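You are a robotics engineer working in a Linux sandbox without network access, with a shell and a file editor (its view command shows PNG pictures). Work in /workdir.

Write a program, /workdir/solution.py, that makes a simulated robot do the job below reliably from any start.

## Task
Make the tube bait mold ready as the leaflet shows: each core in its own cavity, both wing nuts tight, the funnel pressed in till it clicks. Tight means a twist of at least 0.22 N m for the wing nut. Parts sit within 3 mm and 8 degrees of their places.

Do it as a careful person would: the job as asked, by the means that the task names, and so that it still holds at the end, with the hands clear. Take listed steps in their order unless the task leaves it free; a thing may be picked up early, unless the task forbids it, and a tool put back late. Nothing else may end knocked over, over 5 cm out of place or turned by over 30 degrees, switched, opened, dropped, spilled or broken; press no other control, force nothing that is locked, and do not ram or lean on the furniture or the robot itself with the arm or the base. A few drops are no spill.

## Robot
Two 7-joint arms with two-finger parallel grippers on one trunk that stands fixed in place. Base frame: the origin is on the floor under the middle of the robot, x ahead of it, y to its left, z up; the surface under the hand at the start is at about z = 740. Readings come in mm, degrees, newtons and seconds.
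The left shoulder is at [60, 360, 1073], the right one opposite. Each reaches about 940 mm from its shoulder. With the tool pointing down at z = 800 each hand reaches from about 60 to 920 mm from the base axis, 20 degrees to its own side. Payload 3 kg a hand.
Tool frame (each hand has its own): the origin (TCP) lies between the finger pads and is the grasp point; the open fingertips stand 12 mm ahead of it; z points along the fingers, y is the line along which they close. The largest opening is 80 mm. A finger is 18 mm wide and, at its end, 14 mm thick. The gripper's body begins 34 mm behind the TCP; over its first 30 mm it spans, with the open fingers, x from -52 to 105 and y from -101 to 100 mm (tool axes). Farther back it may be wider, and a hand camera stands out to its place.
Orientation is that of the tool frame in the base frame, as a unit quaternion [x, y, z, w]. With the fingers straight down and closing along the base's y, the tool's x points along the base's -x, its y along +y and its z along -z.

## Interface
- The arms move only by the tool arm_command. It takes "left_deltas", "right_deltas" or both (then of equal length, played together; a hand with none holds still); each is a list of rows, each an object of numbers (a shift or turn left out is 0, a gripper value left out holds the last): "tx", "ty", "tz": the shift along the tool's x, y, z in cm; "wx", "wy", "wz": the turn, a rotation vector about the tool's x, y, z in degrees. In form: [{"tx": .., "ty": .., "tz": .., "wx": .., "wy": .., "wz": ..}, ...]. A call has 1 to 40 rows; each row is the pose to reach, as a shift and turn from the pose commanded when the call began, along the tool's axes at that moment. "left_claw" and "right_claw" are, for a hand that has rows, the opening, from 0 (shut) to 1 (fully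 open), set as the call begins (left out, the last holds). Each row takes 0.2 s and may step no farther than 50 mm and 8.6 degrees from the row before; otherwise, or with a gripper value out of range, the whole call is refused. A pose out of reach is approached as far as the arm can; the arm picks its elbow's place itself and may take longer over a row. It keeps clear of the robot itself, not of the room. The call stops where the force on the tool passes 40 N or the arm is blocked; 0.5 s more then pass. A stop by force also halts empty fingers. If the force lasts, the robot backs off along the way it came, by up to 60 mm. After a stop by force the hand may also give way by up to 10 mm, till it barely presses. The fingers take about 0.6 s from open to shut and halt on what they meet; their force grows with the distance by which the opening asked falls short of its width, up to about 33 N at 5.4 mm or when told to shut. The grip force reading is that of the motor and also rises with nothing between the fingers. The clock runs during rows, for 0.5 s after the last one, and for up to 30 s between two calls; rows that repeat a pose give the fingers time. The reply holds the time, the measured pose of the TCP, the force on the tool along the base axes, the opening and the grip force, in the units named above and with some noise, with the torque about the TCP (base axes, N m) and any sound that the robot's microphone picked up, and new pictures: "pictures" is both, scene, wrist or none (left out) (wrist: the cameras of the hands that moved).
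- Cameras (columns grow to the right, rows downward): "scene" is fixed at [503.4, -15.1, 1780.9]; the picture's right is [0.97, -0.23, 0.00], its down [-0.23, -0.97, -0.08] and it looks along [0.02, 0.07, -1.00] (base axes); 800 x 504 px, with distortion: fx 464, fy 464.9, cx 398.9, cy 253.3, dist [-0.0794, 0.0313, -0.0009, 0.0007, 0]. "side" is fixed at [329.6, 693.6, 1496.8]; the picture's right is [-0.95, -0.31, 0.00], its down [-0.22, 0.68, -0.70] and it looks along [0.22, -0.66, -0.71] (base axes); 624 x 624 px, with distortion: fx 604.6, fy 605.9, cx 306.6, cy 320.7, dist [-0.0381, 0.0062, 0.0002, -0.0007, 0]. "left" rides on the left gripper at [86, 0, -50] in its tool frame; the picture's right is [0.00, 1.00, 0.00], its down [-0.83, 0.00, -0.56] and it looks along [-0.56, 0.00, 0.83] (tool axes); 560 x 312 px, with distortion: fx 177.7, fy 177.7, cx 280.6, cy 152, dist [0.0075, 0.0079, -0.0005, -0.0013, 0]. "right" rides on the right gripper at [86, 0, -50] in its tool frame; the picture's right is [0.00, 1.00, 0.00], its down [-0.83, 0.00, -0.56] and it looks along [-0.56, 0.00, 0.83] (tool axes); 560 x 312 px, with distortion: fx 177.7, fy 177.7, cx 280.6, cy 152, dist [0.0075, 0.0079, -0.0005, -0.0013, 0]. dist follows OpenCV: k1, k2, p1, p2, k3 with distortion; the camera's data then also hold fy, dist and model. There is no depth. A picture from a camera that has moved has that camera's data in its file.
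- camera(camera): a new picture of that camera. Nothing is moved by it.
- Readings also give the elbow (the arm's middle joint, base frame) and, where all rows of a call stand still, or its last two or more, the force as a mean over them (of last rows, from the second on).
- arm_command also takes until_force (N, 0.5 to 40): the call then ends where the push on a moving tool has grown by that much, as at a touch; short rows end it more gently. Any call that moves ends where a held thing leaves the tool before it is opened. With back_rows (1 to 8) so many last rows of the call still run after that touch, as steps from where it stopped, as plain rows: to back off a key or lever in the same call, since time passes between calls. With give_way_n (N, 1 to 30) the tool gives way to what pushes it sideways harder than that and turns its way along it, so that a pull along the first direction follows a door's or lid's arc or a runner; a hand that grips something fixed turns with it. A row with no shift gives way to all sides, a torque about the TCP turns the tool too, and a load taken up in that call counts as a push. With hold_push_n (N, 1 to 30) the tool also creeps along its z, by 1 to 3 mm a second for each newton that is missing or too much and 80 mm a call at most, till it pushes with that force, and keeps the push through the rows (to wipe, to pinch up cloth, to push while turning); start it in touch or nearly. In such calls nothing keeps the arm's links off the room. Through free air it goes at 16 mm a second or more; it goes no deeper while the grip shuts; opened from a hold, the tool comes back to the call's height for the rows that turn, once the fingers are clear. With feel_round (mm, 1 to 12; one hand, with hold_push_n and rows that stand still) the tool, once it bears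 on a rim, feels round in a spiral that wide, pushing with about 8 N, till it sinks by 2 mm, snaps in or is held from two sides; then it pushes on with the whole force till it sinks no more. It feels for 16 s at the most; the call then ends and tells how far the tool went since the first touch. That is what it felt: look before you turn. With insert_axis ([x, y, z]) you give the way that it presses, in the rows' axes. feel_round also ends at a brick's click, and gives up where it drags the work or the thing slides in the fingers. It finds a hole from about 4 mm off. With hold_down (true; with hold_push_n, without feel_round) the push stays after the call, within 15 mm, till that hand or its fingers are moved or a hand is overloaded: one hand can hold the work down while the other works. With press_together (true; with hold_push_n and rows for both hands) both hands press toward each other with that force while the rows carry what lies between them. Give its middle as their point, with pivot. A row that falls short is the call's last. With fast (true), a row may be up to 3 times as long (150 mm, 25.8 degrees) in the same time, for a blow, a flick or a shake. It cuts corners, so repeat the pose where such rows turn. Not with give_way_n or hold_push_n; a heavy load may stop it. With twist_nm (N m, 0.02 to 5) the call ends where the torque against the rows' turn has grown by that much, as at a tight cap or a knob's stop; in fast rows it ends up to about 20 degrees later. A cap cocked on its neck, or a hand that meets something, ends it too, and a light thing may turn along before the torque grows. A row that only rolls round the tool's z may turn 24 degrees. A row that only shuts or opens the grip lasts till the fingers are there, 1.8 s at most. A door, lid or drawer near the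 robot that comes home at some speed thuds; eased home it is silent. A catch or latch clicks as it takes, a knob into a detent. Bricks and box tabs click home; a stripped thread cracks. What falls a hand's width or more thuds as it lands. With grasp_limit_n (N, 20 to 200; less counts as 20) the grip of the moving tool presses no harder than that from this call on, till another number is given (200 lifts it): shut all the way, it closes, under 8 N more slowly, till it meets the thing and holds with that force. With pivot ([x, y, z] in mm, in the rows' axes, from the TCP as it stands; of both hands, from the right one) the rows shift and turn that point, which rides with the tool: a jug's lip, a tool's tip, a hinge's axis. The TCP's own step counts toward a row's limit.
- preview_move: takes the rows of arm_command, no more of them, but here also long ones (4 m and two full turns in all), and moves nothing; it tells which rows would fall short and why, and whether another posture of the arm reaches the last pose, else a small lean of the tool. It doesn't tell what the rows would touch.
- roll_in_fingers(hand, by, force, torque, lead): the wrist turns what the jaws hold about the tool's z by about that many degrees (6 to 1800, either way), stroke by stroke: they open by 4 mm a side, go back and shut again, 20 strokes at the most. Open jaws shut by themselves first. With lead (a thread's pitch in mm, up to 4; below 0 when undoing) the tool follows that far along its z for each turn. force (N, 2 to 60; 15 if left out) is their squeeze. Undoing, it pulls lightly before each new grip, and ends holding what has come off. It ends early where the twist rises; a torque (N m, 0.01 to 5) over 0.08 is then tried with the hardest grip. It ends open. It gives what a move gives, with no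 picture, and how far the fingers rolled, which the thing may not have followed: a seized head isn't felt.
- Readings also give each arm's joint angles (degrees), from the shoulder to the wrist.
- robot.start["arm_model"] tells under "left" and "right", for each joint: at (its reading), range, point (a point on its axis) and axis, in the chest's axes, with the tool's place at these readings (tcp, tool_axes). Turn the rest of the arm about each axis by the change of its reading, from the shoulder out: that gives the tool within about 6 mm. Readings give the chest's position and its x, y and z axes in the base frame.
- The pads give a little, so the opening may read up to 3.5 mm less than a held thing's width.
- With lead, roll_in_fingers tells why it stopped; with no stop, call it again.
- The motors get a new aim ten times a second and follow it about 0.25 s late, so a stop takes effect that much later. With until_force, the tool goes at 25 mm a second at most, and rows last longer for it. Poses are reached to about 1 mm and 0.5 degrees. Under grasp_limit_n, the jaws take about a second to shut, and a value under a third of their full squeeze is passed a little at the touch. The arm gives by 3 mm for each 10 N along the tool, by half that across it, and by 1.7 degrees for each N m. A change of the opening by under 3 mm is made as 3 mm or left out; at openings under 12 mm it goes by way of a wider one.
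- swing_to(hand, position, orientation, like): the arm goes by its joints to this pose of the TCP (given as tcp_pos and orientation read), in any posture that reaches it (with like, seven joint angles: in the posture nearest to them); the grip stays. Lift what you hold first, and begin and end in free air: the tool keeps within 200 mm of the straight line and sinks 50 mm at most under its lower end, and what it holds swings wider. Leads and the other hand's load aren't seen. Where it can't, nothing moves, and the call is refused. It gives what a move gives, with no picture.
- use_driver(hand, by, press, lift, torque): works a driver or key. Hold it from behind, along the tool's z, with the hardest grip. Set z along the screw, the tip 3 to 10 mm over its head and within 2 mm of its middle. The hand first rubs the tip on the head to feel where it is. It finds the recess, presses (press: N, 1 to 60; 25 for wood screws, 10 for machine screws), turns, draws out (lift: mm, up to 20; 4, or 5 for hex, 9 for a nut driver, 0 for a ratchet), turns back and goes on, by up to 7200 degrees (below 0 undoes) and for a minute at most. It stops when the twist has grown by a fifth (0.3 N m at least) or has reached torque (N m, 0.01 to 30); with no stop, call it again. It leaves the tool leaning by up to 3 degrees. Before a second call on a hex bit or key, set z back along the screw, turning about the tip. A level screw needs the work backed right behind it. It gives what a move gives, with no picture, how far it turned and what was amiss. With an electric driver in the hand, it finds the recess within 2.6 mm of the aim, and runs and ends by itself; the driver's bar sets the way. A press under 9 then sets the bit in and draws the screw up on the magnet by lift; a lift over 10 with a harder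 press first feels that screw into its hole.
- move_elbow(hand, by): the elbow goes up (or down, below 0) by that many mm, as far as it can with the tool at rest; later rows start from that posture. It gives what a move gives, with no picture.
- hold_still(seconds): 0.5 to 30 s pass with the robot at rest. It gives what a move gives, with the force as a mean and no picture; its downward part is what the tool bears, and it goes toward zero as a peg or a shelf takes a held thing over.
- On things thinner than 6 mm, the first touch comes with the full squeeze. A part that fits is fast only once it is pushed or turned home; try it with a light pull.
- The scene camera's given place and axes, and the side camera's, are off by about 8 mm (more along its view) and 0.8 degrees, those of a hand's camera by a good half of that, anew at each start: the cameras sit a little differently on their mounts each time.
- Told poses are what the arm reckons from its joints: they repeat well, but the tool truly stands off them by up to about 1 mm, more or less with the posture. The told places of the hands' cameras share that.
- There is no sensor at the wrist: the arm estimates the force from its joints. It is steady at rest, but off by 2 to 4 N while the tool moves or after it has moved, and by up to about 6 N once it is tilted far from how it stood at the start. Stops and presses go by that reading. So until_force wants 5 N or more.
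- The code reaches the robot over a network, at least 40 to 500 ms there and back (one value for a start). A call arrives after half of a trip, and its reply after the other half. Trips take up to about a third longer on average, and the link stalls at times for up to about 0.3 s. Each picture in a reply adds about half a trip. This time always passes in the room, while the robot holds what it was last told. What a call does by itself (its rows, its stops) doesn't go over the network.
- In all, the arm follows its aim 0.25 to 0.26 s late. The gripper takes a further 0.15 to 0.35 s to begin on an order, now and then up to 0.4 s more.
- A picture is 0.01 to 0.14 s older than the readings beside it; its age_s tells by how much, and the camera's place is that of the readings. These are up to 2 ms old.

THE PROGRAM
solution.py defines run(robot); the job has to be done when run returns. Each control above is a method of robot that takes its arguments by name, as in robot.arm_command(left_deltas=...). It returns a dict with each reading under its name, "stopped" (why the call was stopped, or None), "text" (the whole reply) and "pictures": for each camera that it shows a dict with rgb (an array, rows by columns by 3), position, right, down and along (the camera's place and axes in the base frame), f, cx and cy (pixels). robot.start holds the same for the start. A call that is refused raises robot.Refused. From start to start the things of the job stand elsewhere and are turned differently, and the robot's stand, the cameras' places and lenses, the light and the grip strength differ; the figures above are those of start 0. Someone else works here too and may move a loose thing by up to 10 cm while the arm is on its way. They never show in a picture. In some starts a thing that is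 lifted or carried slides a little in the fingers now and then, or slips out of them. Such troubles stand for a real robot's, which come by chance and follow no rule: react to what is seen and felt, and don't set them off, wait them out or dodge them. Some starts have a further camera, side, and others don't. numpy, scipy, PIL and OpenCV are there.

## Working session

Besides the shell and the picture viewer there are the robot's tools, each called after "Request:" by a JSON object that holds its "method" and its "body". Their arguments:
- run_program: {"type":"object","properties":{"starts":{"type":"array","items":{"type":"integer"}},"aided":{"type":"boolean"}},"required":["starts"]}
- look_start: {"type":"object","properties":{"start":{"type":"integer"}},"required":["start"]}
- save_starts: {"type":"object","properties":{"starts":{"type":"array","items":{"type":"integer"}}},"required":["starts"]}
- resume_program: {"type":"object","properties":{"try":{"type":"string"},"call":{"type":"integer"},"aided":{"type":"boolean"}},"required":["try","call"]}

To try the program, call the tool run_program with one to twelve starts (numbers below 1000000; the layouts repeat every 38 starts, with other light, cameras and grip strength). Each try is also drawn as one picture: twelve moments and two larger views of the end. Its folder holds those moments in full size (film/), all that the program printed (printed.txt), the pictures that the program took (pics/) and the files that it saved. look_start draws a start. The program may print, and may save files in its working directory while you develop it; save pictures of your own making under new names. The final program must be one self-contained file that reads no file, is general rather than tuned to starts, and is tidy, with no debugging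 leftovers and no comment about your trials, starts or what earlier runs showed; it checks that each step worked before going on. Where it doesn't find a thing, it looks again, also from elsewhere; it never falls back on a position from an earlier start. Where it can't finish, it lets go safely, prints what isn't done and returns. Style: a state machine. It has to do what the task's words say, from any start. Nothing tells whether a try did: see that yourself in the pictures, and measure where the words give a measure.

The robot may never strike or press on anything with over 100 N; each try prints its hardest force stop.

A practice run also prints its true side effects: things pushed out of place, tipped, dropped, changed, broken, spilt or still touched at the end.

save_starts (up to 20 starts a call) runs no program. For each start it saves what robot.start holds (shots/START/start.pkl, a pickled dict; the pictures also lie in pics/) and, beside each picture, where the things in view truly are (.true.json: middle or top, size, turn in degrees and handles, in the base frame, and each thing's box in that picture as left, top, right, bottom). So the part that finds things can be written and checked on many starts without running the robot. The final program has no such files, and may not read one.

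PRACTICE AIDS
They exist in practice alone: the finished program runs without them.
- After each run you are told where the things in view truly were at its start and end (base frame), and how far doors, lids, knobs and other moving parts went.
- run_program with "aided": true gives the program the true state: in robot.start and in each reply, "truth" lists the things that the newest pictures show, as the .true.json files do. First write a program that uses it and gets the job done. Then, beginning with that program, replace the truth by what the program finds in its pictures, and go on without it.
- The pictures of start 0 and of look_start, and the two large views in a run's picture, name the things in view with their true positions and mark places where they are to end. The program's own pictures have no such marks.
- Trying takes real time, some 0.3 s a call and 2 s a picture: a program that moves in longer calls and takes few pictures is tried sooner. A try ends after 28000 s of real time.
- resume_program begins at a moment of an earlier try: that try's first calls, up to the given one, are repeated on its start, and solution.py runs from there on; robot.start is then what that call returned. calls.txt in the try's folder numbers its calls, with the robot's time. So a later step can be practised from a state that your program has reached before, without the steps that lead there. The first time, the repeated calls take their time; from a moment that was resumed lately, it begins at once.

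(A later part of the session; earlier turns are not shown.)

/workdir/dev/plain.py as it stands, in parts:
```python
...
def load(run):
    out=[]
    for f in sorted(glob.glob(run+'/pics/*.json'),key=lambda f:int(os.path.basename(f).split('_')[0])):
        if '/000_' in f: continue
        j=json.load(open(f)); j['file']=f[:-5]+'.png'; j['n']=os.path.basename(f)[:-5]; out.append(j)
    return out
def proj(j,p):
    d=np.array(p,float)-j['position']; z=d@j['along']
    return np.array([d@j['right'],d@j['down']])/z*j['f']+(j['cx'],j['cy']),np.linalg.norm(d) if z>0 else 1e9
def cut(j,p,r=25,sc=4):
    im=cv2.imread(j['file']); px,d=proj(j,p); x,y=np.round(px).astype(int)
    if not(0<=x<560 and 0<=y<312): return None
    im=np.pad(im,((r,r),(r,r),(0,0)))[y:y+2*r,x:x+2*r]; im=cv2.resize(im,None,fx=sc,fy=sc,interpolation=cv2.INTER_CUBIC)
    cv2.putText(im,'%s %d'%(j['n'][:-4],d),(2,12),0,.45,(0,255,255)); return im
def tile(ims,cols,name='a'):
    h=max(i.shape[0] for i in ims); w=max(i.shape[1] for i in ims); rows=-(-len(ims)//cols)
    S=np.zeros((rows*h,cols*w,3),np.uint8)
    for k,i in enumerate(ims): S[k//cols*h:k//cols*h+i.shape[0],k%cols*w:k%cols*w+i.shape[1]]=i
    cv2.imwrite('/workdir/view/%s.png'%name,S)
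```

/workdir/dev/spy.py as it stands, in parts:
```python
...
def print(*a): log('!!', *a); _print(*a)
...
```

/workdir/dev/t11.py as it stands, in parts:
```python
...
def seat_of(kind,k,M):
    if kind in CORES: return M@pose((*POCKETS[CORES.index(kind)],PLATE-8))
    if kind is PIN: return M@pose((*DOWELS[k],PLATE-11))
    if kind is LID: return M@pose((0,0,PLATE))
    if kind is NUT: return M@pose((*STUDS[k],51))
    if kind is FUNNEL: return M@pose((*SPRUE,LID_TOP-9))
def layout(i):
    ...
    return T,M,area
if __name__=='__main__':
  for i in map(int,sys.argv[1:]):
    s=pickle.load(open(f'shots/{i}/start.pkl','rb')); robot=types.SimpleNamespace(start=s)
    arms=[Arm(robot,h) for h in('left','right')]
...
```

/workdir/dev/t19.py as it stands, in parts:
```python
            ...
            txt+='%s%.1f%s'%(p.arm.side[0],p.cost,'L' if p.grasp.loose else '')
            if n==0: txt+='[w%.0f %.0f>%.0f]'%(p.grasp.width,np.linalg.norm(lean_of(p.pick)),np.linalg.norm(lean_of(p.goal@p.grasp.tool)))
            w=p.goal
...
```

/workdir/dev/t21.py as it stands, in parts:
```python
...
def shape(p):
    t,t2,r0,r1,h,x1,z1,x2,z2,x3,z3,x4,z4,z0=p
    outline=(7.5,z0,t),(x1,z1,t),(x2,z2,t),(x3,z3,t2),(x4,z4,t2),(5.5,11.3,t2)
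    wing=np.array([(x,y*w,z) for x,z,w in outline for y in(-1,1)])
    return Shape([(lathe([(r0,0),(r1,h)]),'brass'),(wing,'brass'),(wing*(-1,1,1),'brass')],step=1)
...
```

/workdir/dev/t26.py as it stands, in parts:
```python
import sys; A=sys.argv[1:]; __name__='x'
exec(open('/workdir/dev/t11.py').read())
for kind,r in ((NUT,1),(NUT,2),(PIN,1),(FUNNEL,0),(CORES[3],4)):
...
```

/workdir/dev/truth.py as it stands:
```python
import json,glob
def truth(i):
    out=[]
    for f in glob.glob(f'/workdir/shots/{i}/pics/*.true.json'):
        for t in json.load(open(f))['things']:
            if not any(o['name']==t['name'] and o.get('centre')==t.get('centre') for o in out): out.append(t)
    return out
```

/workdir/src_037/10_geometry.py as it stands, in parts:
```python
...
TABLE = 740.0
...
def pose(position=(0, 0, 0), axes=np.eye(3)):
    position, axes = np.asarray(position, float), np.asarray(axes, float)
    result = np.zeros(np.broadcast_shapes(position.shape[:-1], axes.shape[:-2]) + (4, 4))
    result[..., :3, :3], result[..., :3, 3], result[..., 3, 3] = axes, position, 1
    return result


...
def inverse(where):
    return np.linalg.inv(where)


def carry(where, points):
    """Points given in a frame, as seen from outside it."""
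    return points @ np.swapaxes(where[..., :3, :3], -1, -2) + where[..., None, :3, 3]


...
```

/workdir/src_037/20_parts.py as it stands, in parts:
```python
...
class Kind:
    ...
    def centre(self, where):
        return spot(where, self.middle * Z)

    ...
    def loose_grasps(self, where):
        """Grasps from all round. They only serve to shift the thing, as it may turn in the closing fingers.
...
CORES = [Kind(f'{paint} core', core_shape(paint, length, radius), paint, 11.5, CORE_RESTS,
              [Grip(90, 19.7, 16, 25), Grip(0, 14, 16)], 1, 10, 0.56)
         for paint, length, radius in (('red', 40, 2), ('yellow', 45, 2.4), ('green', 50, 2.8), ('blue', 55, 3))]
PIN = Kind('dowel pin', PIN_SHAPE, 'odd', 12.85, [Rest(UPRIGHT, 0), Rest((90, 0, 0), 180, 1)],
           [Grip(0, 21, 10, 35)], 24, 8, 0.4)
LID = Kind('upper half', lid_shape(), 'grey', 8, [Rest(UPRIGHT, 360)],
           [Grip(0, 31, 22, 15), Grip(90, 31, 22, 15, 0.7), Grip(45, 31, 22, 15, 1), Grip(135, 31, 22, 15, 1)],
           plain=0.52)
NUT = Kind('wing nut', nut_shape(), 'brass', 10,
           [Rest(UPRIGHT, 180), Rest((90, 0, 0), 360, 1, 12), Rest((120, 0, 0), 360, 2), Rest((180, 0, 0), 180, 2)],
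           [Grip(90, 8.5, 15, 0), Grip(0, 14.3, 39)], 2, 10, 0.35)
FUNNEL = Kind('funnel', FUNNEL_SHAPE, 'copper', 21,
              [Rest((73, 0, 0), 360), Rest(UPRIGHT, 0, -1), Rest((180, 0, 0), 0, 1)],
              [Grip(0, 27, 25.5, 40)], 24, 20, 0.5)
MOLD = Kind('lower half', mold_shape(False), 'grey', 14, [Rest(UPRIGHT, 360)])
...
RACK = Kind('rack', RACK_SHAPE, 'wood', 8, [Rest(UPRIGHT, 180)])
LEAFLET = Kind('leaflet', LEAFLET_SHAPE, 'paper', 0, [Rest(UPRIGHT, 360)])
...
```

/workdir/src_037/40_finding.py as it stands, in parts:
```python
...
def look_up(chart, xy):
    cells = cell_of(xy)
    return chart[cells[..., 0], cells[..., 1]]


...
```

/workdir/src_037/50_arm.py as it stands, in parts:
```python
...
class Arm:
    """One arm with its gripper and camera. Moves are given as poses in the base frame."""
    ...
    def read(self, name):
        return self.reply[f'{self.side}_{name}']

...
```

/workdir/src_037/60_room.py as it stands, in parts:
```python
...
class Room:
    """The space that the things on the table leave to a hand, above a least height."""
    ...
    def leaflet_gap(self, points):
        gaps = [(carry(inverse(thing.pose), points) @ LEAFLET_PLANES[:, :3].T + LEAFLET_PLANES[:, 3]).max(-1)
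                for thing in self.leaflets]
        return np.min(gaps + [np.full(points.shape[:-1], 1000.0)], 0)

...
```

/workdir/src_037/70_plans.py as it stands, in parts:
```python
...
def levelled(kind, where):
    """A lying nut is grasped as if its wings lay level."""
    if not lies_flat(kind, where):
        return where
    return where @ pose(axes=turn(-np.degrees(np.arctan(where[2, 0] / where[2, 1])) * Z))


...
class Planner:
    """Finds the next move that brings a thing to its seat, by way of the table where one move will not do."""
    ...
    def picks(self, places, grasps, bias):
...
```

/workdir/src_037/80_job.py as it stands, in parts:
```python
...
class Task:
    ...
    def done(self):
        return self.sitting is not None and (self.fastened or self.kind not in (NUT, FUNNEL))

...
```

Request:
{"method": "run_program", "body": {"starts": [324,300,301,302,303,304,305,306]}}

```text
start 324: the program ran to its end; ended at 1551 s after 658 calls; force stops 0; side effects: none; picture: runs/037_start324/film.png
truly, at the start (base frame, mm): mold core middle [561.0, 185.0, 751.0], turned -47.0 degrees; mold core middle [543.0, -20.0, 751.0], turned -112.0 degrees; mold core middle [613.0, -168.0, 751.0], turned -145.0 degrees; mold core middle [852.0, 61.0, 751.0], turned -155.0 degrees; dowel pin middle [782.0, -227.0, 753.0], turned 73.0 degrees; dowel pin middle [527.0, -232.0, 753.0], turned 15.0 degrees; upper mold half middle [678.0, -377.0, 763.0], turned -119.0 degrees; wing nut middle [879.0, -26.0, 748.0], turned 130.0 degrees; wing nut middle [806.0, -456.0, 748.0], turned 158.0 degrees; sprue funnel middle [844.0, -125.0, 751.0], turned -133.0 degrees
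truly, at the end (base frame, mm): mold core middle [701.0, -27.0, 771.0], turned -89.0 degrees; mold core middle [704.0, -56.0, 771.0], turned -90.0 degrees; mold core middle [706.0, -84.0, 771.0], turned -89.0 degrees; mold core middle [709.0, -111.0, 771.0], turned -89.0 degrees; dowel pin middle [750.0, -2.0, 770.0], turned 134.0 degrees; dowel pin middle [750.0, -138.0, 770.0], turned -30.0 degrees; upper mold half middle [721.0, -70.0, 791.0], turned -90.0 degrees; wing nut middle [714.0, -2.0, 795.0], turned 173.0 degrees; wing nut middle [714.0, -138.0, 795.0], turned 174.0 degrees; sprue funnel middle [755.0, -70.0, 791.0], turned -155.0 degrees
first wing nut: it is not where it was seen
The mold is ready.

start 300: the program ran to its end; ended at 1573 s after 662 calls; force stops 0; side effects: none; picture: runs/037_start300/film.png
truly, at the start (base frame, mm): mold core middle [791.0, -207.0, 751.0], turned -163.0 degrees; mold core middle [723.0, 127.0, 751.0], turned 65.0 degrees; mold core middle [610.0, 182.0, 751.0], turned -67.0 degrees; mold core middle [544.0, 129.0, 751.0], turned -8.0 degrees; dowel pin middle [820.0, -50.0, 753.0], turned 29.0 degrees; dowel pin middle [529.0, -402.0, 753.0], turned 172.0 degrees; upper mold half middle [642.0, -279.0, 763.0], turned -70.0 degrees; wing nut middle [644.0, -36.0, 748.0], turned -72.0 degrees; wing nut middle [526.0, -344.0, 748.0], turned 117.0 degrees; sprue funnel middle [541.0, -223.0, 751.0], turned -76.0 degrees; pin rack middle [815.0, -330.0, 748.0], turned -90.0 degrees
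truly, at the end (base frame, mm): mold core middle [701.0, -28.0, 771.0], turned -90.0 degrees; mold core middle [704.0, -56.0, 771.0], turned -90.0 degrees; mold core middle [706.0, -84.0, 771.0], turned -91.0 degrees; mold core middle [708.0, -111.0, 771.0], turned -88.0 degrees; dowel pin middle [750.0, -2.0, 770.0], turned 43.0 degrees; dowel pin middle [750.0, -138.0, 770.0], turned 98.0 degrees; upper mold half middle [719.0, -70.0, 791.0], turned -90.0 degrees; wing nut middle [714.0, -2.0, 795.0], turned -7.0 degrees; wing nut middle [714.0, -138.0, 795.0], turned -174.0 degrees; sprue funnel middle [753.0, -70.0, 791.0], turned 166.0 degrees
green core: it has slipped
first wing nut: it is not where it was seen
The mold is ready.

start 301: the program ran to its end; ended at 1575 s after 667 calls; force stops 0; side effects: none; picture: runs/037_start301/film.png
truly, at the start (base frame, mm): mold core middle [742.0, 223.0, 751.0], turned 21.0 degrees; mold core middle [768.0, 360.0, 751.0], turned -12.0 degrees; mold core middle [589.0, 418.0, 751.0], turned 49.0 degrees; mold core middle [645.0, 196.0, 751.0], turned 150.0 degrees; dowel pin middle [738.0, -136.0, 753.0], turned 176.0 degrees; dowel pin middle [825.0, 71.0, 753.0], turned -5.0 degrees; upper mold half middle [579.0, 1.0, 763.0], turned -86.0 degrees; wing nut middle [598.0, -275.0, 748.0], turned 41.0 degrees; wing nut middle [741.0, -49.0, 748.0], turned -55.0 degrees; sprue funnel middle [589.0, -176.0, 751.0], turned -117.0 degrees
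truly, at the end (base frame, mm): mold core middle [701.0, 122.0, 771.0], turned -90.0 degrees; mold core middle [704.0, 94.0, 771.0], turned -90.0 degrees; mold core middle [706.0, 67.0, 771.0], turned -90.0 degrees; mold core middle [708.0, 38.0, 771.0], turned -90.0 degrees; dowel pin middle [750.0, 12.0, 770.0], turned -109.0 degrees; dowel pin middle [750.0, 148.0, 770.0], turned -21.0 degrees; upper mold half middle [721.0, 81.0, 791.0], turned -90.0 degrees; wing nut middle [714.0, 12.0, 795.0], turned -114.0 degrees; wing nut middle [714.0, 148.0, 795.0], turned -135.0 degrees; sprue funnel middle [755.0, 81.0, 791.0], turned -165.0 degrees
second wing nut: it has slipped
The mold is ready.

start 302: the program ran to its end; ended at 1465 s after 616 calls; force stops 0; side effects: none; picture: runs/037_start302/film.png
truly, at the start (base frame, mm): mold core middle [614.0, -134.0, 751.0], turned -96.0 degrees; mold core middle [889.0, 96.0, 751.0], turned 69.0 degrees; mold core middle [673.0, -42.0, 751.0], turned 166.0 degrees; mold core middle [711.0, 398.0, 751.0], turned -144.0 degrees; dowel pin middle [742.0, 82.0, 753.0], turned -2.0 degrees; dowel pin middle [646.0, -214.0, 753.0], turned -135.0 degrees; upper mold half middle [742.0, -287.0, 763.0], turned -85.0 degrees; wing nut middle [661.0, 77.0, 748.0], turned 144.0 degrees; wing nut middle [593.0, -254.0, 748.0], turned 3.0 degrees; sprue funnel middle [862.0, -394.0, 751.0], turned -172.0 degrees
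truly, at the end (base frame, mm): mold core middle [751.0, 22.0, 771.0], turned -90.0 degrees; mold core middle [754.0, -6.0, 771.0], turned -91.0 degrees; mold core middle [756.0, -34.0, 771.0], turned -90.0 degrees; mold core middle [758.0, -62.0, 771.0], turned -90.0 degrees; dowel pin middle [800.0, 48.0, 770.0], turned 53.0 degrees; dowel pin middle [800.0, -88.0, 770.0], turned -59.0 degrees; upper mold half middle [771.0, -20.0, 791.0], turned -90.0 degrees; wing nut middle [764.0, 48.0, 795.0], turned -80.0 degrees; wing nut middle [764.0, -88.0, 795.0], turned -88.0 degrees; sprue funnel middle [805.0, -20.0, 791.0], turned 164.0 degrees
upper half: it has slipped
The mold is ready.

start 303: the program ran to its end; ended at 1815 s after 711 calls; force stops 0; side effects: none; picture: runs/037_start303/film.png
truly, at the start (base frame, mm): mold core middle [549.0, 52.0, 751.0], turned 82.0 degrees; mold core middle [514.0, 360.0, 751.0], turned -176.0 degrees; mold core middle [544.0, 172.0, 751.0], turned 30.0 degrees; mold core middle [785.0, 152.0, 751.0], turned -50.0 degrees; dowel pin middle [911.0, -165.0, 753.0], turned 120.0 degrees; dowel pin middle [801.0, -362.0, 753.0], turned -172.0 degrees; upper mold half middle [570.0, -223.0, 763.0], turned -108.0 degrees; wing nut middle [566.0, -46.0, 748.0], turned -132.0 degrees; wing nut middle [543.0, 102.0, 748.0], turned 101.0 degrees; sprue funnel middle [765.0, -395.0, 751.0], turned -7.0 degrees; pin rack middle [765.0, -230.0, 748.0], turned -90.0 degrees; mold leaflet middle [995.0, 144.0, 873.0], turned -86.0 degrees
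truly, at the end (base frame, mm): mold core middle [651.0, 72.0, 771.0], turned -91.0 degrees; mold core middle [654.0, 44.0, 771.0], turned -90.0 degrees; mold core middle [656.0, 16.0, 771.0], turned -91.0 degrees; mold core middle [658.0, -12.0, 771.0], turned -90.0 degrees; dowel pin middle [700.0, 98.0, 770.0], turned 89.0 degrees; dowel pin middle [700.0, -37.0, 770.0], turned 158.0 degrees; upper mold half middle [670.0, 31.0, 791.0], turned -90.0 degrees; wing nut middle [664.0, -38.0, 795.0], turned 115.0 degrees; wing nut middle [664.0, 98.0, 795.0], turned -66.0 degrees; sprue funnel middle [704.0, 31.0, 791.0], turned -179.0 degrees
first wing nut: the fingers did not get hold of it as planned
second wing nut: it is not where it was seen
The mold is ready.

start 304: the program ran to its end; ended at 2223 s after 847 calls; force stops 0; side effects: none; picture: runs/037_start304/film.png
truly, at the start (base frame, mm): mold core middle [747.0, 138.0, 751.0], turned -3.0 degrees; mold core middle [671.0, 266.0, 751.0], turned -146.0 degrees; mold core middle [715.0, 84.0, 751.0], turned -67.0 degrees; mold core middle [676.0, 357.0, 751.0], turned 18.0 degrees; dowel pin middle [579.0, -48.0, 753.0], turned -130.0 degrees; dowel pin middle [357.0, -71.0, 753.0], turned -152.0 degrees; upper mold half middle [489.0, -163.0, 763.0], turned -174.0 degrees; wing nut middle [753.0, -127.0, 748.0], turned -39.0 degrees; wing nut middle [505.0, -6.0, 748.0], turned -158.0 degrees; sprue funnel middle [403.0, 118.0, 751.0], turned -116.0 degrees; pin rack middle [665.0, -130.0, 748.0], turned -90.0 degrees; mold leaflet middle [902.0, 141.0, 873.0], turned -83.0 degrees
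truly, at the end (base frame, mm): mold core middle [551.0, 172.0, 771.0], turned -90.0 degrees; mold core middle [553.0, 144.0, 771.0], turned -90.0 degrees; mold core middle [556.0, 117.0, 771.0], turned -89.0 degrees; mold core middle [559.0, 88.0, 771.0], turned -90.0 degrees; dowel pin middle [600.0, 63.0, 770.0], turned -78.0 degrees; upper mold half middle [571.0, 130.0, 791.0], turned -90.0 degrees; wing nut middle [564.0, 62.0, 795.0], turned 125.0 degrees; wing nut middle [564.0, 198.0, 795.0], turned -58.0 degrees; sprue funnel middle [605.0, 130.0, 791.0], turned -180.0 degrees
second dowel pin: it has slipped
upper half: it has slipped
first wing nut: it has slipped
second wing nut: it has slipped
The mold is ready.

start 305: the program ran to its end; ended at 1543 s after 619 calls; force stops 0; side effects: none; picture: runs/037_start305/film.png
truly, at the start (base frame, mm): mold core middle [586.0, 87.0, 751.0], turned 17.0 degrees; mold core middle [627.0, 248.0, 751.0], turned -25.0 degrees; mold core middle [639.0, 95.0, 751.0], turned -22.0 degrees; mold core middle [564.0, 229.0, 751.0], turned -22.0 degrees; dowel pin middle [850.0, -351.0, 753.0], turned -157.0 degrees; dowel pin middle [736.0, -286.0, 753.0], turned -58.0 degrees; upper mold half middle [605.0, -317.0, 763.0], turned -70.0 degrees; wing nut middle [633.0, 5.0, 748.0], turned 35.0 degrees; wing nut middle [738.0, -443.0, 748.0], turned -149.0 degrees; sprue funnel middle [608.0, -57.0, 751.0], turned -15.0 degrees
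truly, at the end (base frame, mm): mold core middle [701.0, -27.0, 771.0], turned -90.0 degrees; mold core middle [703.0, -56.0, 771.0], turned -90.0 degrees; mold core middle [706.0, -83.0, 771.0], turned -89.0 degrees; mold core middle [708.0, -111.0, 771.0], turned -90.0 degrees; dowel pin middle [750.0, -138.0, 770.0], turned -155.0 degrees; dowel pin middle [750.0, -2.0, 770.0], turned -43.0 degrees; upper mold half middle [720.0, -70.0, 791.0], turned -90.0 degrees; wing nut middle [714.0, -2.0, 795.0], turned -2.0 degrees; wing nut middle [714.0, -138.0, 795.0], turned -2.0 degrees; sprue funnel middle [754.0, -70.0, 791.0], turned 179.0 degrees
upper half: it has slipped
The mold is ready.

start 306: the program ran to its end; ended at 1662 s after 602 calls; force stops 0; side effects: none; picture: runs/037_start306/film.png
truly, at the start (base frame, mm): mold core middle [623.0, 319.0, 751.0], turned -77.0 degrees; mold core middle [601.0, 264.0, 751.0], turned -52.0 degrees; mold core middle [775.0, 220.0, 751.0], turned -106.0 degrees; mold core middle [748.0, 319.0, 751.0], turned 161.0 degrees; dowel pin middle [722.0, -353.0, 753.0], turned 180.0 degrees; dowel pin middle [722.0, -145.0, 753.0], turned -117.0 degrees; upper mold half middle [637.0, -190.0, 763.0], turned -88.0 degrees; wing nut middle [573.0, 74.0, 748.0], turned 95.0 degrees; wing nut middle [542.0, -166.0, 748.0], turned -140.0 degrees; sprue funnel middle [841.0, -189.0, 751.0], turned -95.0 degrees; pin rack middle [765.0, -230.0, 748.0], turned -90.0 degrees; mold leaflet middle [928.0, 138.0, 873.0], turned -92.0 degrees
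truly, at the end (base frame, mm): mold core middle [651.0, 72.0, 771.0], turned -90.0 degrees; mold core middle [654.0, 44.0, 771.0], turned -90.0 degrees; mold core middle [656.0, 16.0, 771.0], turned -90.0 degrees; mold core middle [658.0, -12.0, 771.0], turned -90.0 degrees; dowel pin middle [700.0, -38.0, 770.0], turned -90.0 degrees; dowel pin middle [700.0, 98.0, 770.0], turned 1.0 degrees; upper mold half middle [669.0, 30.0, 791.0], turned -90.0 degrees; wing nut middle [664.0, 98.0, 795.0], turned 175.0 degrees; wing nut middle [664.0, -38.0, 795.0], turned 177.0 degrees; sprue funnel middle [703.0, 30.0, 791.0], turned -148.0 degrees
yellow core: it is no longer where it was
The mold is ready.
```

```bash
cd /workdir; for b in 020 024 026 027 028 029 030 031 032 036 037; do echo "$b: runs $(ls -d runs/${b}_* | wc -l) events: $(grep -H "where it was" runs/${b}_*/printed.txt | sed 's/runs.[0-9]*_start//; s/.printed.txt//; s/: it is//; s/where it was//' | tr '\n' ';')"; done | cut -c1-420
cat > dev/t37.py <<'E'
import pickle,sys,numpy as np,glob
# jumps of things in the truth between two pictures outside handling states
for run in sorted(sum((glob.glob('/workdir/runs/%s_*'%b) for b in sys.argv[1:]),[])):
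    f=open(run+'/pics.pkl','rb'); prev=None
    while True:
        try: e=pickle.load(f)
        except Exception: break
        if 'fit' in e or not e['truth']: continue
        if prev and prev['state'] not in('pick','seat') :
            for t in e['truth']:
                same=[p for p in prev['truth'] if p['name']==t['name']]; now=[p for p in e['truth'] if p['name']==t['name']]
                if len(same)==len(now):
                    d=[np.linalg.norm(np.subtract(p['centre'],t['centre'])) for p in same]
                    gone=[p for p in same if min(np.linalg.norm(np.subtract(p['centre'],q['centre'])) for q in now)>3]
                    if min(d)>3 and gone and np.linalg.norm(np.subtract(gone[0]['centre'],t['centre']))<150: print(run[-12:],prev['n'],prev['state'],'->',e['state'],t['name'],gone[0]['centre'],gone[0]['yaw'],'->',t['centre'],t['yaw'],'tcp',prev['tool'][:3,3].round(),e['tool'][:3,3].round())
        prev=e
E
python3 dev/t37.py 030 031 032 035 036 | cut -c1-220
```

```text
020: runs 8 events: 
024: runs 8 events: 1:first wing nut not  seen;20:first wing nut not  seen;5:first dowel pin no longer ;
026: runs 8 events: 
027: runs 8 events: 12:first dowel pin not  seen;40:first dowel pin no longer ;5:first dowel pin not  seen;51:green core no longer ;66:first dowel pin no longer ;66:first dowel pin no longer ;
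028: runs 8 events: 103:yellow core not  seen;107:yellow core no longer ;
029: runs 8 events: 111:second wing nut not  seen;115:second dowel pin not  seen;115:second dowel pin not  seen;115:second dowel pin not  seen;115:second dowel pin not  seen;115:second dowel pin not  seen;115:second dowel pin not  seen;115:second dowel pin not  seen;
030: runs 8 events: 115:second dowel pin not  seen;118:yellow core not  seen;121:green core not  seen;122:red core not  seen;
031: runs 8 events: 125:red core not  seen;
032: runs 8 events: 131:red core not  seen;132:green core not  seen;133:red core not  seen;135:second wing nut not  seen;
036: runs 8 events: 167:yellow core not  seen;248:upper half no longer ;
037: runs 8 events: 300:first wing nut not  seen;303:second wing nut not  seen;306:yellow core no longer ;324:first wing nut not  seen;
030_start115 105 tighten -> tighten wing nut [714.0, -2.0, 802.0] 10.0 -> [714.0, -2.0, 795.0] -16.0 tcp [715.  -2. 837.] [714.  -2. 837.]
030_start115 115 tighten -> tighten wing nut [714.0, -138.0, 802.0] 180.0 -> [714.0, -138.0, 795.0] 144.0 tcp [ 714. -139.  837.] [ 714. -138.  837.]
030_start116 77 tighten -> tighten wing nut [664.0, 98.0, 802.0] -165.0 -> [664.0, 98.0, 795.0] 170.0 tcp [663.  99. 837.] [665.  98. 837.]
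030_start116 87 tighten -> tighten wing nut [664.0, -38.0, 802.0] 14.0 -> [664.0, -38.0, 795.0] -8.0 tcp [664. -38. 838.] [663. -38. 837.]
030_start117 76 tighten -> tighten wing nut [614.0, -2.0, 802.0] 0.0 -> [614.0, -2.0, 795.0] -30.0 tcp [614.  -2. 836.] [614.  -2. 836.]
030_start117 89 tighten -> tighten wing nut [614.0, -138.0, 802.0] -179.0 -> [614.0, -138.0, 795.0] 150.0 tcp [ 614. -138.  837.] [ 614. -138.  837.]
030_start118 33 check -> inspect mold core [688.0, 388.0, 751.0] -73.0 -> [735.0, 320.0, 751.0] -76.0 tcp [689.  23. 820.] [676. 376. 820.]
030_start118 100 tighten -> tighten wing nut [714.0, 48.0, 802.0] -1.0 -> [714.0, 48.0, 795.0] -22.0 tcp [715.  48. 837.] [714.  48. 837.]
030_start118 113 tighten -> tighten wing nut [714.0, -88.0, 802.0] 0.0 -> [714.0, -88.0, 795.0] -23.0 tcp [714. -89. 837.] [716. -89. 837.]
030_start119 72 tighten -> tighten wing nut [614.0, 148.0, 802.0] -15.0 -> [614.0, 148.0, 795.0] -38.0 tcp [614. 148. 837.] [614. 149. 837.]
030_start119 82 tighten -> tighten wing nut [614.0, 12.0, 802.0] -14.0 -> [614.0, 12.0, 795.0] -39.0 tcp [613.  12. 837.] [614.  12. 838.]
030_start120 111 tighten -> tighten wing nut [564.0, -38.0, 802.0] 15.0 -> [564.0, -38.0, 795.0] -74.0 tcp [564. -38. 837.] [563. -38. 837.]
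030_start121 98 tighten -> tighten wing nut [614.0, 48.0, 802.0] 0.0 -> [614.0, 48.0, 795.0] -37.0 tcp [614.  48. 837.] [614.  49. 837.]
030_start121 108 tighten -> tighten wing nut [614.0, -88.0, 802.0] 180.0 -> [614.0, -88.0, 795.0] 149.0 tcp [614. -88. 837.] [614. -88. 836.]
030_start122 31 calibrate -> inspect mold core [514.0, 220.0, 751.0] -147.0 -> [542.0, 301.0, 751.0] -143.0 tcp [617. -16. 842.] [513. 230. 817.]
030_start122 96 tighten -> tighten wing nut [614.0, 48.0, 802.0] -165.0 -> [614.0, 48.0, 795.0] 176.0 tcp [613.  48. 837.] [615.  49. 837.]
030_start122 106 tighten -> tighten wing nut [614.0, -88.0, 802.0] 15.0 -> [614.0, -88.0, 795.0] -15.0 tcp [614. -87. 837.] [614. -88. 837.]
031_start123 102 tighten -> tighten wing nut [714.0, -2.0, 802.0] 24.0 -> [714.0, -2.0, 795.0] 3.0 tcp [713.  -1. 837.] [715.  -2. 838.]
031_start123 112 tighten -> tighten wing nut [714.0, -138.0, 802.0] -141.0 -> [714.0, -138.0, 795.0] -164.0 tcp [ 714. -138.  837.] [ 714. -138.  836.]
031_start124 80 tighten -> tighten wing nut [664.0, 198.0, 802.0] 14.0 -> [664.0, 198.0, 795.0] -15.0 tcp [663. 197. 837.] [664. 199. 838.]
031_start124 90 tighten -> tighten wing nut [664.0, 62.0, 802.0] -164.0 -> [664.0, 62.0, 795.0] 170.0 tcp [665.  61. 837.] [665.  63. 837.]
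031_start125 28 calibrate -> inspect mold core [567.0, 2.0, 751.0] 128.0 -> [575.0, -50.0, 751.0] 128.0 tcp [722. -23. 836.] [581.   6. 818.]
031_start125 97 tighten -> tighten wing nut [714.0, 48.0, 802.0] 61.0 -> [714.0, 48.0, 795.0] 37.0 tcp [715.  48. 837.] [714.  48. 836.]
031_start125 107 tighten -> tighten wing nut [714.0, -88.0, 802.0] -120.0 -> [714.0, -88.0, 795.0] -146.0 tcp [714. -88. 837.] [714. -88. 838.]
031_start126 72 tighten -> tighten wing nut [614.0, 98.0, 802.0] 45.0 -> [614.0, 98.0, 795.0] 15.0 tcp [614.  98. 838.] [614.  98. 837.]
031_start126 82 tighten -> tighten wing nut [614.0, -38.0, 802.0] -116.0 -> [614.0, -38.0, 795.0] -157.0 tcp [614. -38. 838.] [614. -38. 837.]
031_start127 226 tighten -> tighten wing nut [664.0, 48.0, 802.0] 152.0 -> [664.0, 48.0, 795.0] 127.0 tcp [665.  48. 837.] [665.  47. 837.]
031_start127 233 tighten -> tighten wing nut [664.0, -88.0, 802.0] 151.0 -> [664.0, -88.0, 795.0] 124.0 tcp [664. -88. 837.] [665. -88. 837.]
031_start128 115 tighten -> tighten wing nut [614.0, 98.0, 802.0] -158.0 -> [614.0, 98.0, 795.0] -178.0 tcp [614.  98. 837.] [614.  98. 836.]
031_start128 125 tighten -> tighten wing nut [614.0, -38.0, 802.0] 1.0 -> [614.0, -38.0, 795.0] -16.0 tcp [614. -38. 838.] [614. -38. 837.]
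031_start129 79 tighten -> tighten wing nut [664.0, 48.0, 802.0] -147.0 -> [664.0, 48.0, 795.0] -163.0 tcp [664.  48. 837.] [664.  49. 836.]
031_start129 92 tighten -> tighten wing nut [664.0, -88.0, 802.0] -150.0 -> [664.0, -88.0, 795.0] -177.0 tcp [664. -88. 836.] [665. -88. 837.]
031_start130 149 tighten -> tighten wing nut [564.0, 48.0, 802.0] 1.0 -> [564.0, 48.0, 795.0] -21.0 tcp [564.  48. 837.] [564.  49. 837.]
031_start130 159 tighten -> tighten wing nut [564.0, -88.0, 802.0] 1.0 -> [564.0, -88.0, 795.0] -34.0 tcp [564. -88. 837.] [564. -88. 837.]
032_start131 31 calibrate -> inspect mold core [476.0, -48.0, 751.0] 168.0 -> [477.0, -127.0, 751.0] 162.0 tcp [670. -17. 845.] [485. -33. 818.]
032_start131 100 tighten -> tighten wing nut [664.0, 48.0, 802.0] -165.0 -> [664.0, 48.0, 795.0] 178.0 tcp [664.  48. 837.] [664.  48. 836.]
032_start131 131 tighten -> tighten wing nut [664.0, -88.0, 802.0] 15.0 -> [664.0, -88.0, 795.0] -11.0 tcp [664. -88. 836.] [663. -87. 837.]
032_start132 40 check -> inspect mold core [753.0, -50.0, 751.0] 134.0 -> [809.0, 33.0, 751.0] 138.0 tcp [588.  -6. 819.] [741. -38. 800.]
032_start132 98 tighten -> tighten wing nut [614.0, 48.0, 802.0] -31.0 -> [614.0, 48.0, 795.0] -48.0 tcp [614.  48. 837.] [614.  48. 837.]
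032_start132 108 tighten -> tighten wing nut [614.0, -88.0, 802.0] -30.0 -> [614.0, -88.0, 795.0] -52.0 tcp [614. -88. 837.] [614. -88. 837.]
032_start133 23 calibrate -> inspect mold core [751.0, 231.0, 751.0] 40.0 -> [671.0, 213.0, 751.0] 41.0 tcp [752.  10. 831.] [763. 223. 810.]
032_start133 90 tighten -> tighten wing nut [764.0, 98.0, 802.0] -75.0 -> [764.0, 98.0, 795.0] -93.0 tcp [763.  99. 837.] [764.  99. 837.]
032_start133 100 tighten -> tighten wing nut [764.0, -38.0, 802.0] 120.0 -> [764.0, -38.0, 795.0] 99.0 tcp [763. -38. 837.] [764. -37. 837.]
032_start135 154 tighten -> tighten wing nut [614.0, 48.0, 802.0] 18.0 -> [614.0, 48.0, 795.0] 0.0 tcp [614.  48. 837.] [613.  48. 836.]
032_start135 155 tighten -> inspect wing nut [568.0, -271.0, 748.0] -11.0 -> [477.0, -268.0, 748.0] 0.0 tcp [613.  48. 836.] [ 556. -260.  806.]
032_start135 182 tighten -> tighten wing nut [614.0, -88.0, 802.0] -164.0 -> [614.0, -88.0, 795.0] 166.0 tcp [614. -88. 837.] [613. -88. 836.]
032_start136 80 tighten -> tighten wing nut [714.0, 48.0, 802.0] 32.0 -> [714.0, 48.0, 795.0] 3.0 tcp [714.  48. 837.] [713.  48. 837.]
032_start136 90 tighten -> tighten wing nut [714.0, -88.0, 802.0] -150.0 -> [714.0, -88.0, 795.0] -179.0 tcp [714. -89. 837.] [714. -89. 836.]
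032_start137 76 tighten -> tighten wing nut [664.0, 48.0, 802.0] 45.0 -> [664.0, 48.0, 795.0] 20.0 tcp [664.  48. 837.] [664.  48. 837.]
032_start137 89 tighten -> tighten wing nut [664.0, -88.0, 802.0] -147.0 -> [664.0, -88.0, 795.0] 177.0 tcp [664. -88. 837.] [664. -88. 836.]
035_start134 38 review -> inspect upper mold half [678.0, -377.0, 763.0] -119.0 -> [702.0, -331.0, 763.0] -120.0 tcp [707. -74. 834.] [ 669. -380.  841.]
035_start172 43 check -> inspect wing nut [879.0, -26.0, 748.0] 130.0 -> [901.0, 25.0, 748.0] 137.0 tcp [720. -69. 840.] [843. -39. 795.]
036_start134 80 tighten -> tighten wing nut [714.0, -2.0, 802.0] 165.0 -> [714.0, -2.0, 795.0] 136.0 tcp [714.  -2. 838.] [714.  -2. 837.]
036_start134 93 tighten -> tighten wing nut [714.0, -138.0, 802.0] 165.0 -> [714.0, -138.0, 795.0] 138.0 tcp [ 713. -138.  837.] [ 714. -139.  837.]
036_start152 132 tighten -> tighten wing nut [564.0, 198.0, 802.0] -17.0 -> [564.0, 198.0, 795.0] -47.0 tcp [564. 199. 837.] [564. 198. 836.]
036_start152 145 tighten -> tighten wing nut [564.0, 62.0, 802.0] -15.0 -> [564.0, 62.0, 795.0] -39.0 tcp [564.  63. 837.] [565.  61. 838.]
036_start163 80 tighten -> tighten wing nut [714.0, 48.0, 802.0] 150.0 -> [714.0, 48.0, 795.0] 126.0 tcp [713.  48. 837.] [714.  48. 836.]
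036_start163 90 tighten -> survey wing nut [714.0, -88.0, 802.0] 151.0 -> [714.0, -88.0, 795.0] 55.0 tcp [713. -88. 838.] [ 589. -516.  922.]
036_start167 36 check -> inspect mold core [551.0, 112.0, 751.0] 137.0 -> [551.0, 181.0, 751.0] 132.0 tcp [638.  24. 821.] [566. 116. 824.]
036_start167 196 tighten -> tighten wing nut [664.0, 48.0, 802.0] -27.0 -> [664.0, 48.0, 795.0] -46.0 tcp [664.  49. 838.] [663.  49. 836.]
036_start167 209 tighten -> tighten wing nut [664.0, -88.0, 802.0] -30.0 -> [664.0, -88.0, 795.0] -54.0 tcp [663. -87. 838.] [663. -87. 836.]
036_start178 80 tighten -> tighten wing nut [714.0, 98.0, 802.0] 90.0 -> [714.0, 98.0, 795.0] 60.0 tcp [713.  99. 837.] [714.  99. 837.]
036_start178 90 tighten -> tighten wing nut [714.0, -38.0, 802.0] -90.0 -> [714.0, -38.0, 795.0] -113.0 tcp [714. -38. 838.] [713. -38. 837.]
036_start187 77 tighten -> tighten wing nut [714.0, 148.0, 802.0] -30.0 -> [714.0, 148.0, 795.0] -48.0 tcp [713. 149. 837.] [714. 149. 836.]
036_start187 87 tighten -> tighten wing nut [714.0, 12.0, 802.0] -25.0 -> [714.0, 12.0, 795.0] -56.0 tcp [714.  13. 837.] [715.  13. 836.]
036_start210 101 tighten -> tighten wing nut [714.0, -2.0, 802.0] 15.0 -> [714.0, -2.0, 795.0] -8.0 tcp [714.  -2. 838.] [714.  -2. 837.]
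036_start210 114 tighten -> tighten wing nut [714.0, -138.0, 802.0] -151.0 -> [714.0, -138.0, 795.0] 176.0 tcp [ 714. -137.  837.] [ 715. -138.  836.]
036_start248 62 inspect -> inspect wing nut [879.0, -26.0, 748.0] 130.0 -> [902.0, -124.0, 748.0] 136.0 tcp [852. -37. 805.] [850. -38. 804.]
036_start248 101 tighten -> tighten wing nut [714.0, -2.0, 802.0] 11.0 -> [714.0, -2.0, 795.0] -15.0 tcp [714.  -2. 837.] [715.  -2. 838.]
036_start248 114 tighten -> tighten wing nut [714.0, -138.0, 802.0] 15.0 -> [714.0, -138.0, 795.0] -15.0 tcp [ 714. -138.  837.] [ 715. -138.  837.]
```

```bash
cd /workdir; cat dev/plain.py; ls runs/037_start304/pics | tail -6; head -c 900 runs/037_start324/calls.txt
```

```text
import json,glob,os,cv2,numpy as np
def load(run):
    out=[]
    for f in sorted(glob.glob(run+'/pics/*.json'),key=lambda f:int(os.path.basename(f).split('_')[0])):
        if '/000_' in f: continue
        j=json.load(open(f)); j['file']=f[:-5]+'.png'; j['n']=os.path.basename(f)[:-5]; out.append(j)
    return out
def proj(j,p):
    d=np.array(p,float)-j['position']; z=d@j['along']
    return np.array([d@j['right'],d@j['down']])/z*j['f']+(j['cx'],j['cy']),np.linalg.norm(d) if z>0 else 1e9
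def cut(j,p,r=25,sc=4):
    im=cv2.imread(j['file']); px,d=proj(j,p); x,y=np.round(px).astype(int)
    if not(0<=x<560 and 0<=y<312): return None
    im=np.pad(im,((r,r),(r,r),(0,0)))[y:y+2*r,x:x+2*r]; im=cv2.resize(im,None,fx=sc,fy=sc,interpolation=cv2.INTER_CUBIC)
    cv2.putText(im,'%s %d'%(j['n'][:-4],d),(2,12),0,.45,(0,255,255)); return im
def tile(ims,cols,name='a'):
    h=max(i.shape[0] for i in ims); w=max(i.shape[1] for i in ims); rows=-(-len(ims)//cols)
    S=np.zeros((rows*h,cols*w,3),np.uint8)
    for k,i in enumerate(ims): S[k//cols*h:k//cols*h+i.shape[0],k%cols*w:k%cols*w+i.shape[1]]=i
    cv2.imwrite('/workdir/view/%s.png'%name,S)
899_right.json
899_right.png
910_right.json
910_right.png
912_right.json
912_right.png
1 2.2 s arm_command
2 5.0 s arm_command
3 6.2 s swing_to
4 8.6 s arm_command
5 9.6 s arm_command
6 12.6 s arm_command
7 13.6 s arm_command
8 16.4 s arm_command
9 17.4 s arm_command
10 18.4 s move_elbow
11 22.8 s arm_command
12 23.6 s arm_command
13 25.9 s arm_command
14 26.9 s arm_command
15 30.0 s arm_command
16 31.0 s arm_command
17 33.8 s arm_command
18 34.8 s arm_command
19 37.7 s move_elbow
20 42.7 s arm_command
21 43.7 s arm_command
22 47.0 s arm_command
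23 48.0 s arm_command
24 51.4 s arm_command
25 52.3 s arm_command
26 57.5 s arm_command
27 58.4 s arm_command
28 61.8 s arm_command
29 62.8 s arm_command
30 66.1 s arm_command
31 67.1 s arm_command
32 72.2 s arm_command
33 73.0 s arm_command
34 74.0 s arm_command
35 77.3 s arm_command
36 78.3 s arm_command
37 81.6 s arm_command
38 82.6 s arm_command
39 88.0 s arm_command
40 92.1 s arm_command
41 93.1 s arm_command
42 96.4 s arm_com
```

```bash
cd /workdir; python3 - <<'E'
exec(open('dev/plain.py').read())
J=load('runs/037_start304'); ims=[]
near=[j for j in J if proj(j,(600,198,775))[1]<190 and cut(j,(600,198,775)) is not None]
for j in near[::max(1,len(near)//15)][-16:]: ims.append(cut(j,(600,198,775),28,3))
tile(ims,8)
E
cat > dev/t38.py <<'E'
exec(open('/workdir/dev/t11.py').read().split("if __name__")[0])
for i in map(int,sys.argv[1:]):
    s=pickle.load(open(f'shots/{i}/start.pkl','rb')); robot=types.SimpleNamespace(start=s)
    arms=[Arm(robot,h) for h in('left','right')]
    L=layout(i)
    if not L: continue
    T,M,area=L; rng=np.random.default_rng(i)
    jobs=[(k,0) for k in CORES]+[(PIN,0),(PIN,1),(LID,0),(NUT,0),(NUT,1),(FUNNEL,0)]; done=set()
    for kind,k in jobs:
        t=[t for t in T if t.kind is kind and t not in done][0]; seat=seat_of(kind,k,M.pose)
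        room=Room([o for o in T if o is not t]); fixed=Room([o for o in T if o in done or o.kind in(MOLD,RACK,LEAFLET)])
        for n in range(6):
            for _ in range(50):
                a=rng.uniform(0,6.283); w=pose(rng.uniform(50,100)*np.array([np.cos(a),np.sin(a),0]))@t.pose; pts=carry(w,kind.shape.points)
                if (look_up(room.wide,pts)<=TABLE).all() and room.leaflet_gap(pts).min()>10 and look_up(area,pts).all(): break
            else: continue
            c=kind.centre(w); d=min(math.dist(c[:2],a.chain.shoulder[:2]) for a in arms); near=min(np.linalg.norm(pts[:,:2]-a.chain.shoulder[:2],axis=1).min() for a in arms)
            res=None
            for name,r in(('now',room),('cleared',fixed)):
                P=Planner(kind,arms,r,area,seat,rng)
                if P.picks(levelled(kind,w)@kind.twins,kind.grasps,lambda a:0): res=name+'_proper'; break
                p=min(P.picks(w[None],kind.loose_grasps(w),lambda a:0),key=lambda p:p.cost,default=None)
                if p: res=name+'_loose%.1f'%p.grasp.cost; break
            print(i,kind.name.replace(' ','_'),res,'%.0f %.0f'%tuple(c[:2]),'reach %.0f near %.0f'%(d,near),'leaflet %.0f'%room.leaflet_gap(pts).min(),'mold %.0f'%np.linalg.norm((np.abs(carry(inverse(M.pose),pts)[:,:2])-(94,57)).clip(0),axis=1).min(),flush=True)
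        t.pose=seat; done.add(t)
E
(OMP_NUM_THREADS=1 timeout 550 python3 dev/t38.py $(seq 0 2 37) > /tmp/a.txt &  OMP_NUM_THREADS=1 timeout 550 python3 dev/t38.py $(seq 1 2 37) > /tmp/b.txt; wait); cat /tmp/a.txt /tmp/b.txt > /tmp/moves.txt; wc -l /tmp/moves.txt; awk '{sub(/\.[0-9]$/,"",$3); print $3}' /tmp/moves.txt | sort | uniq -c
```

```text
2098 /tmp/moves.txt
     13 None
      3 now_loose0
     21 now_loose1
     22 now_loose2
      4 now_loose3
   2035 now_proper
```

View /workdir/view/a.png

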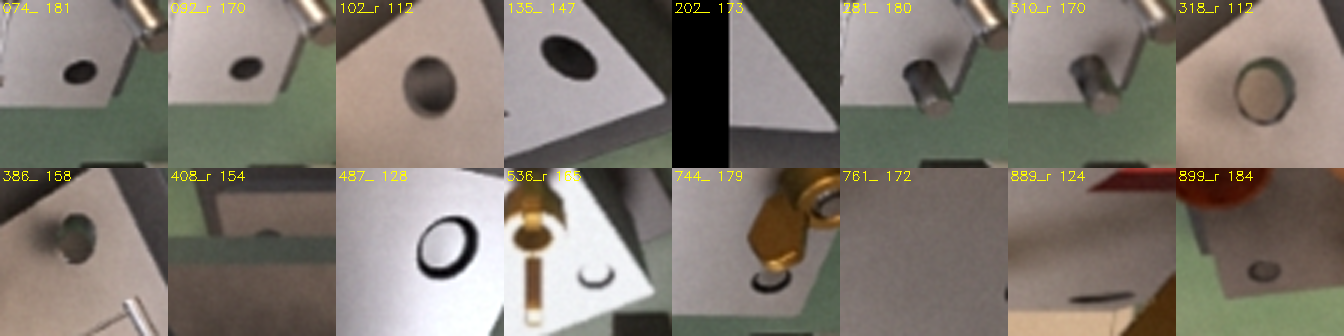

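```bash
cd /workdir; grep None /tmp/moves.txt; cmp solution.py dev/final_037.py && echo same
```

```text
2 funnel None 915 -149 reach 881 near 863 leaflet 63 mold 189
9 dowel_pin None 970 -271 reach 915 near 910 leaflet 16 mold 216
9 funnel None 962 -439 reach 906 near 894 leaflet 169 mold 311
9 funnel None 962 -386 reach 903 near 891 leaflet 115 mold 269
9 funnel None 975 -391 reach 915 near 904 leaflet 121 mold 281
11 dowel_pin None 928 -25 reach 930 near 925 leaflet 12 mold 146
11 funnel None 899 17 reach 906 near 886 leaflet 29 mold 101
19 funnel None 968 -410 reach 910 near 892 leaflet 248 mold 361
19 funnel None 982 -352 reach 922 near 905 leaflet 190 mold 314
23 funnel None 935 -241 reach 882 near 865 leaflet 23 mold 232
23 funnel None 929 -241 reach 877 near 860 leaflet 22 mold 227
37 dowel_pin None 990 -217 reach 941 near 936 leaflet 62 mold 299
37 dowel_pin None 972 -182 reach 929 near 924 leaflet 27 mold 267
same
```

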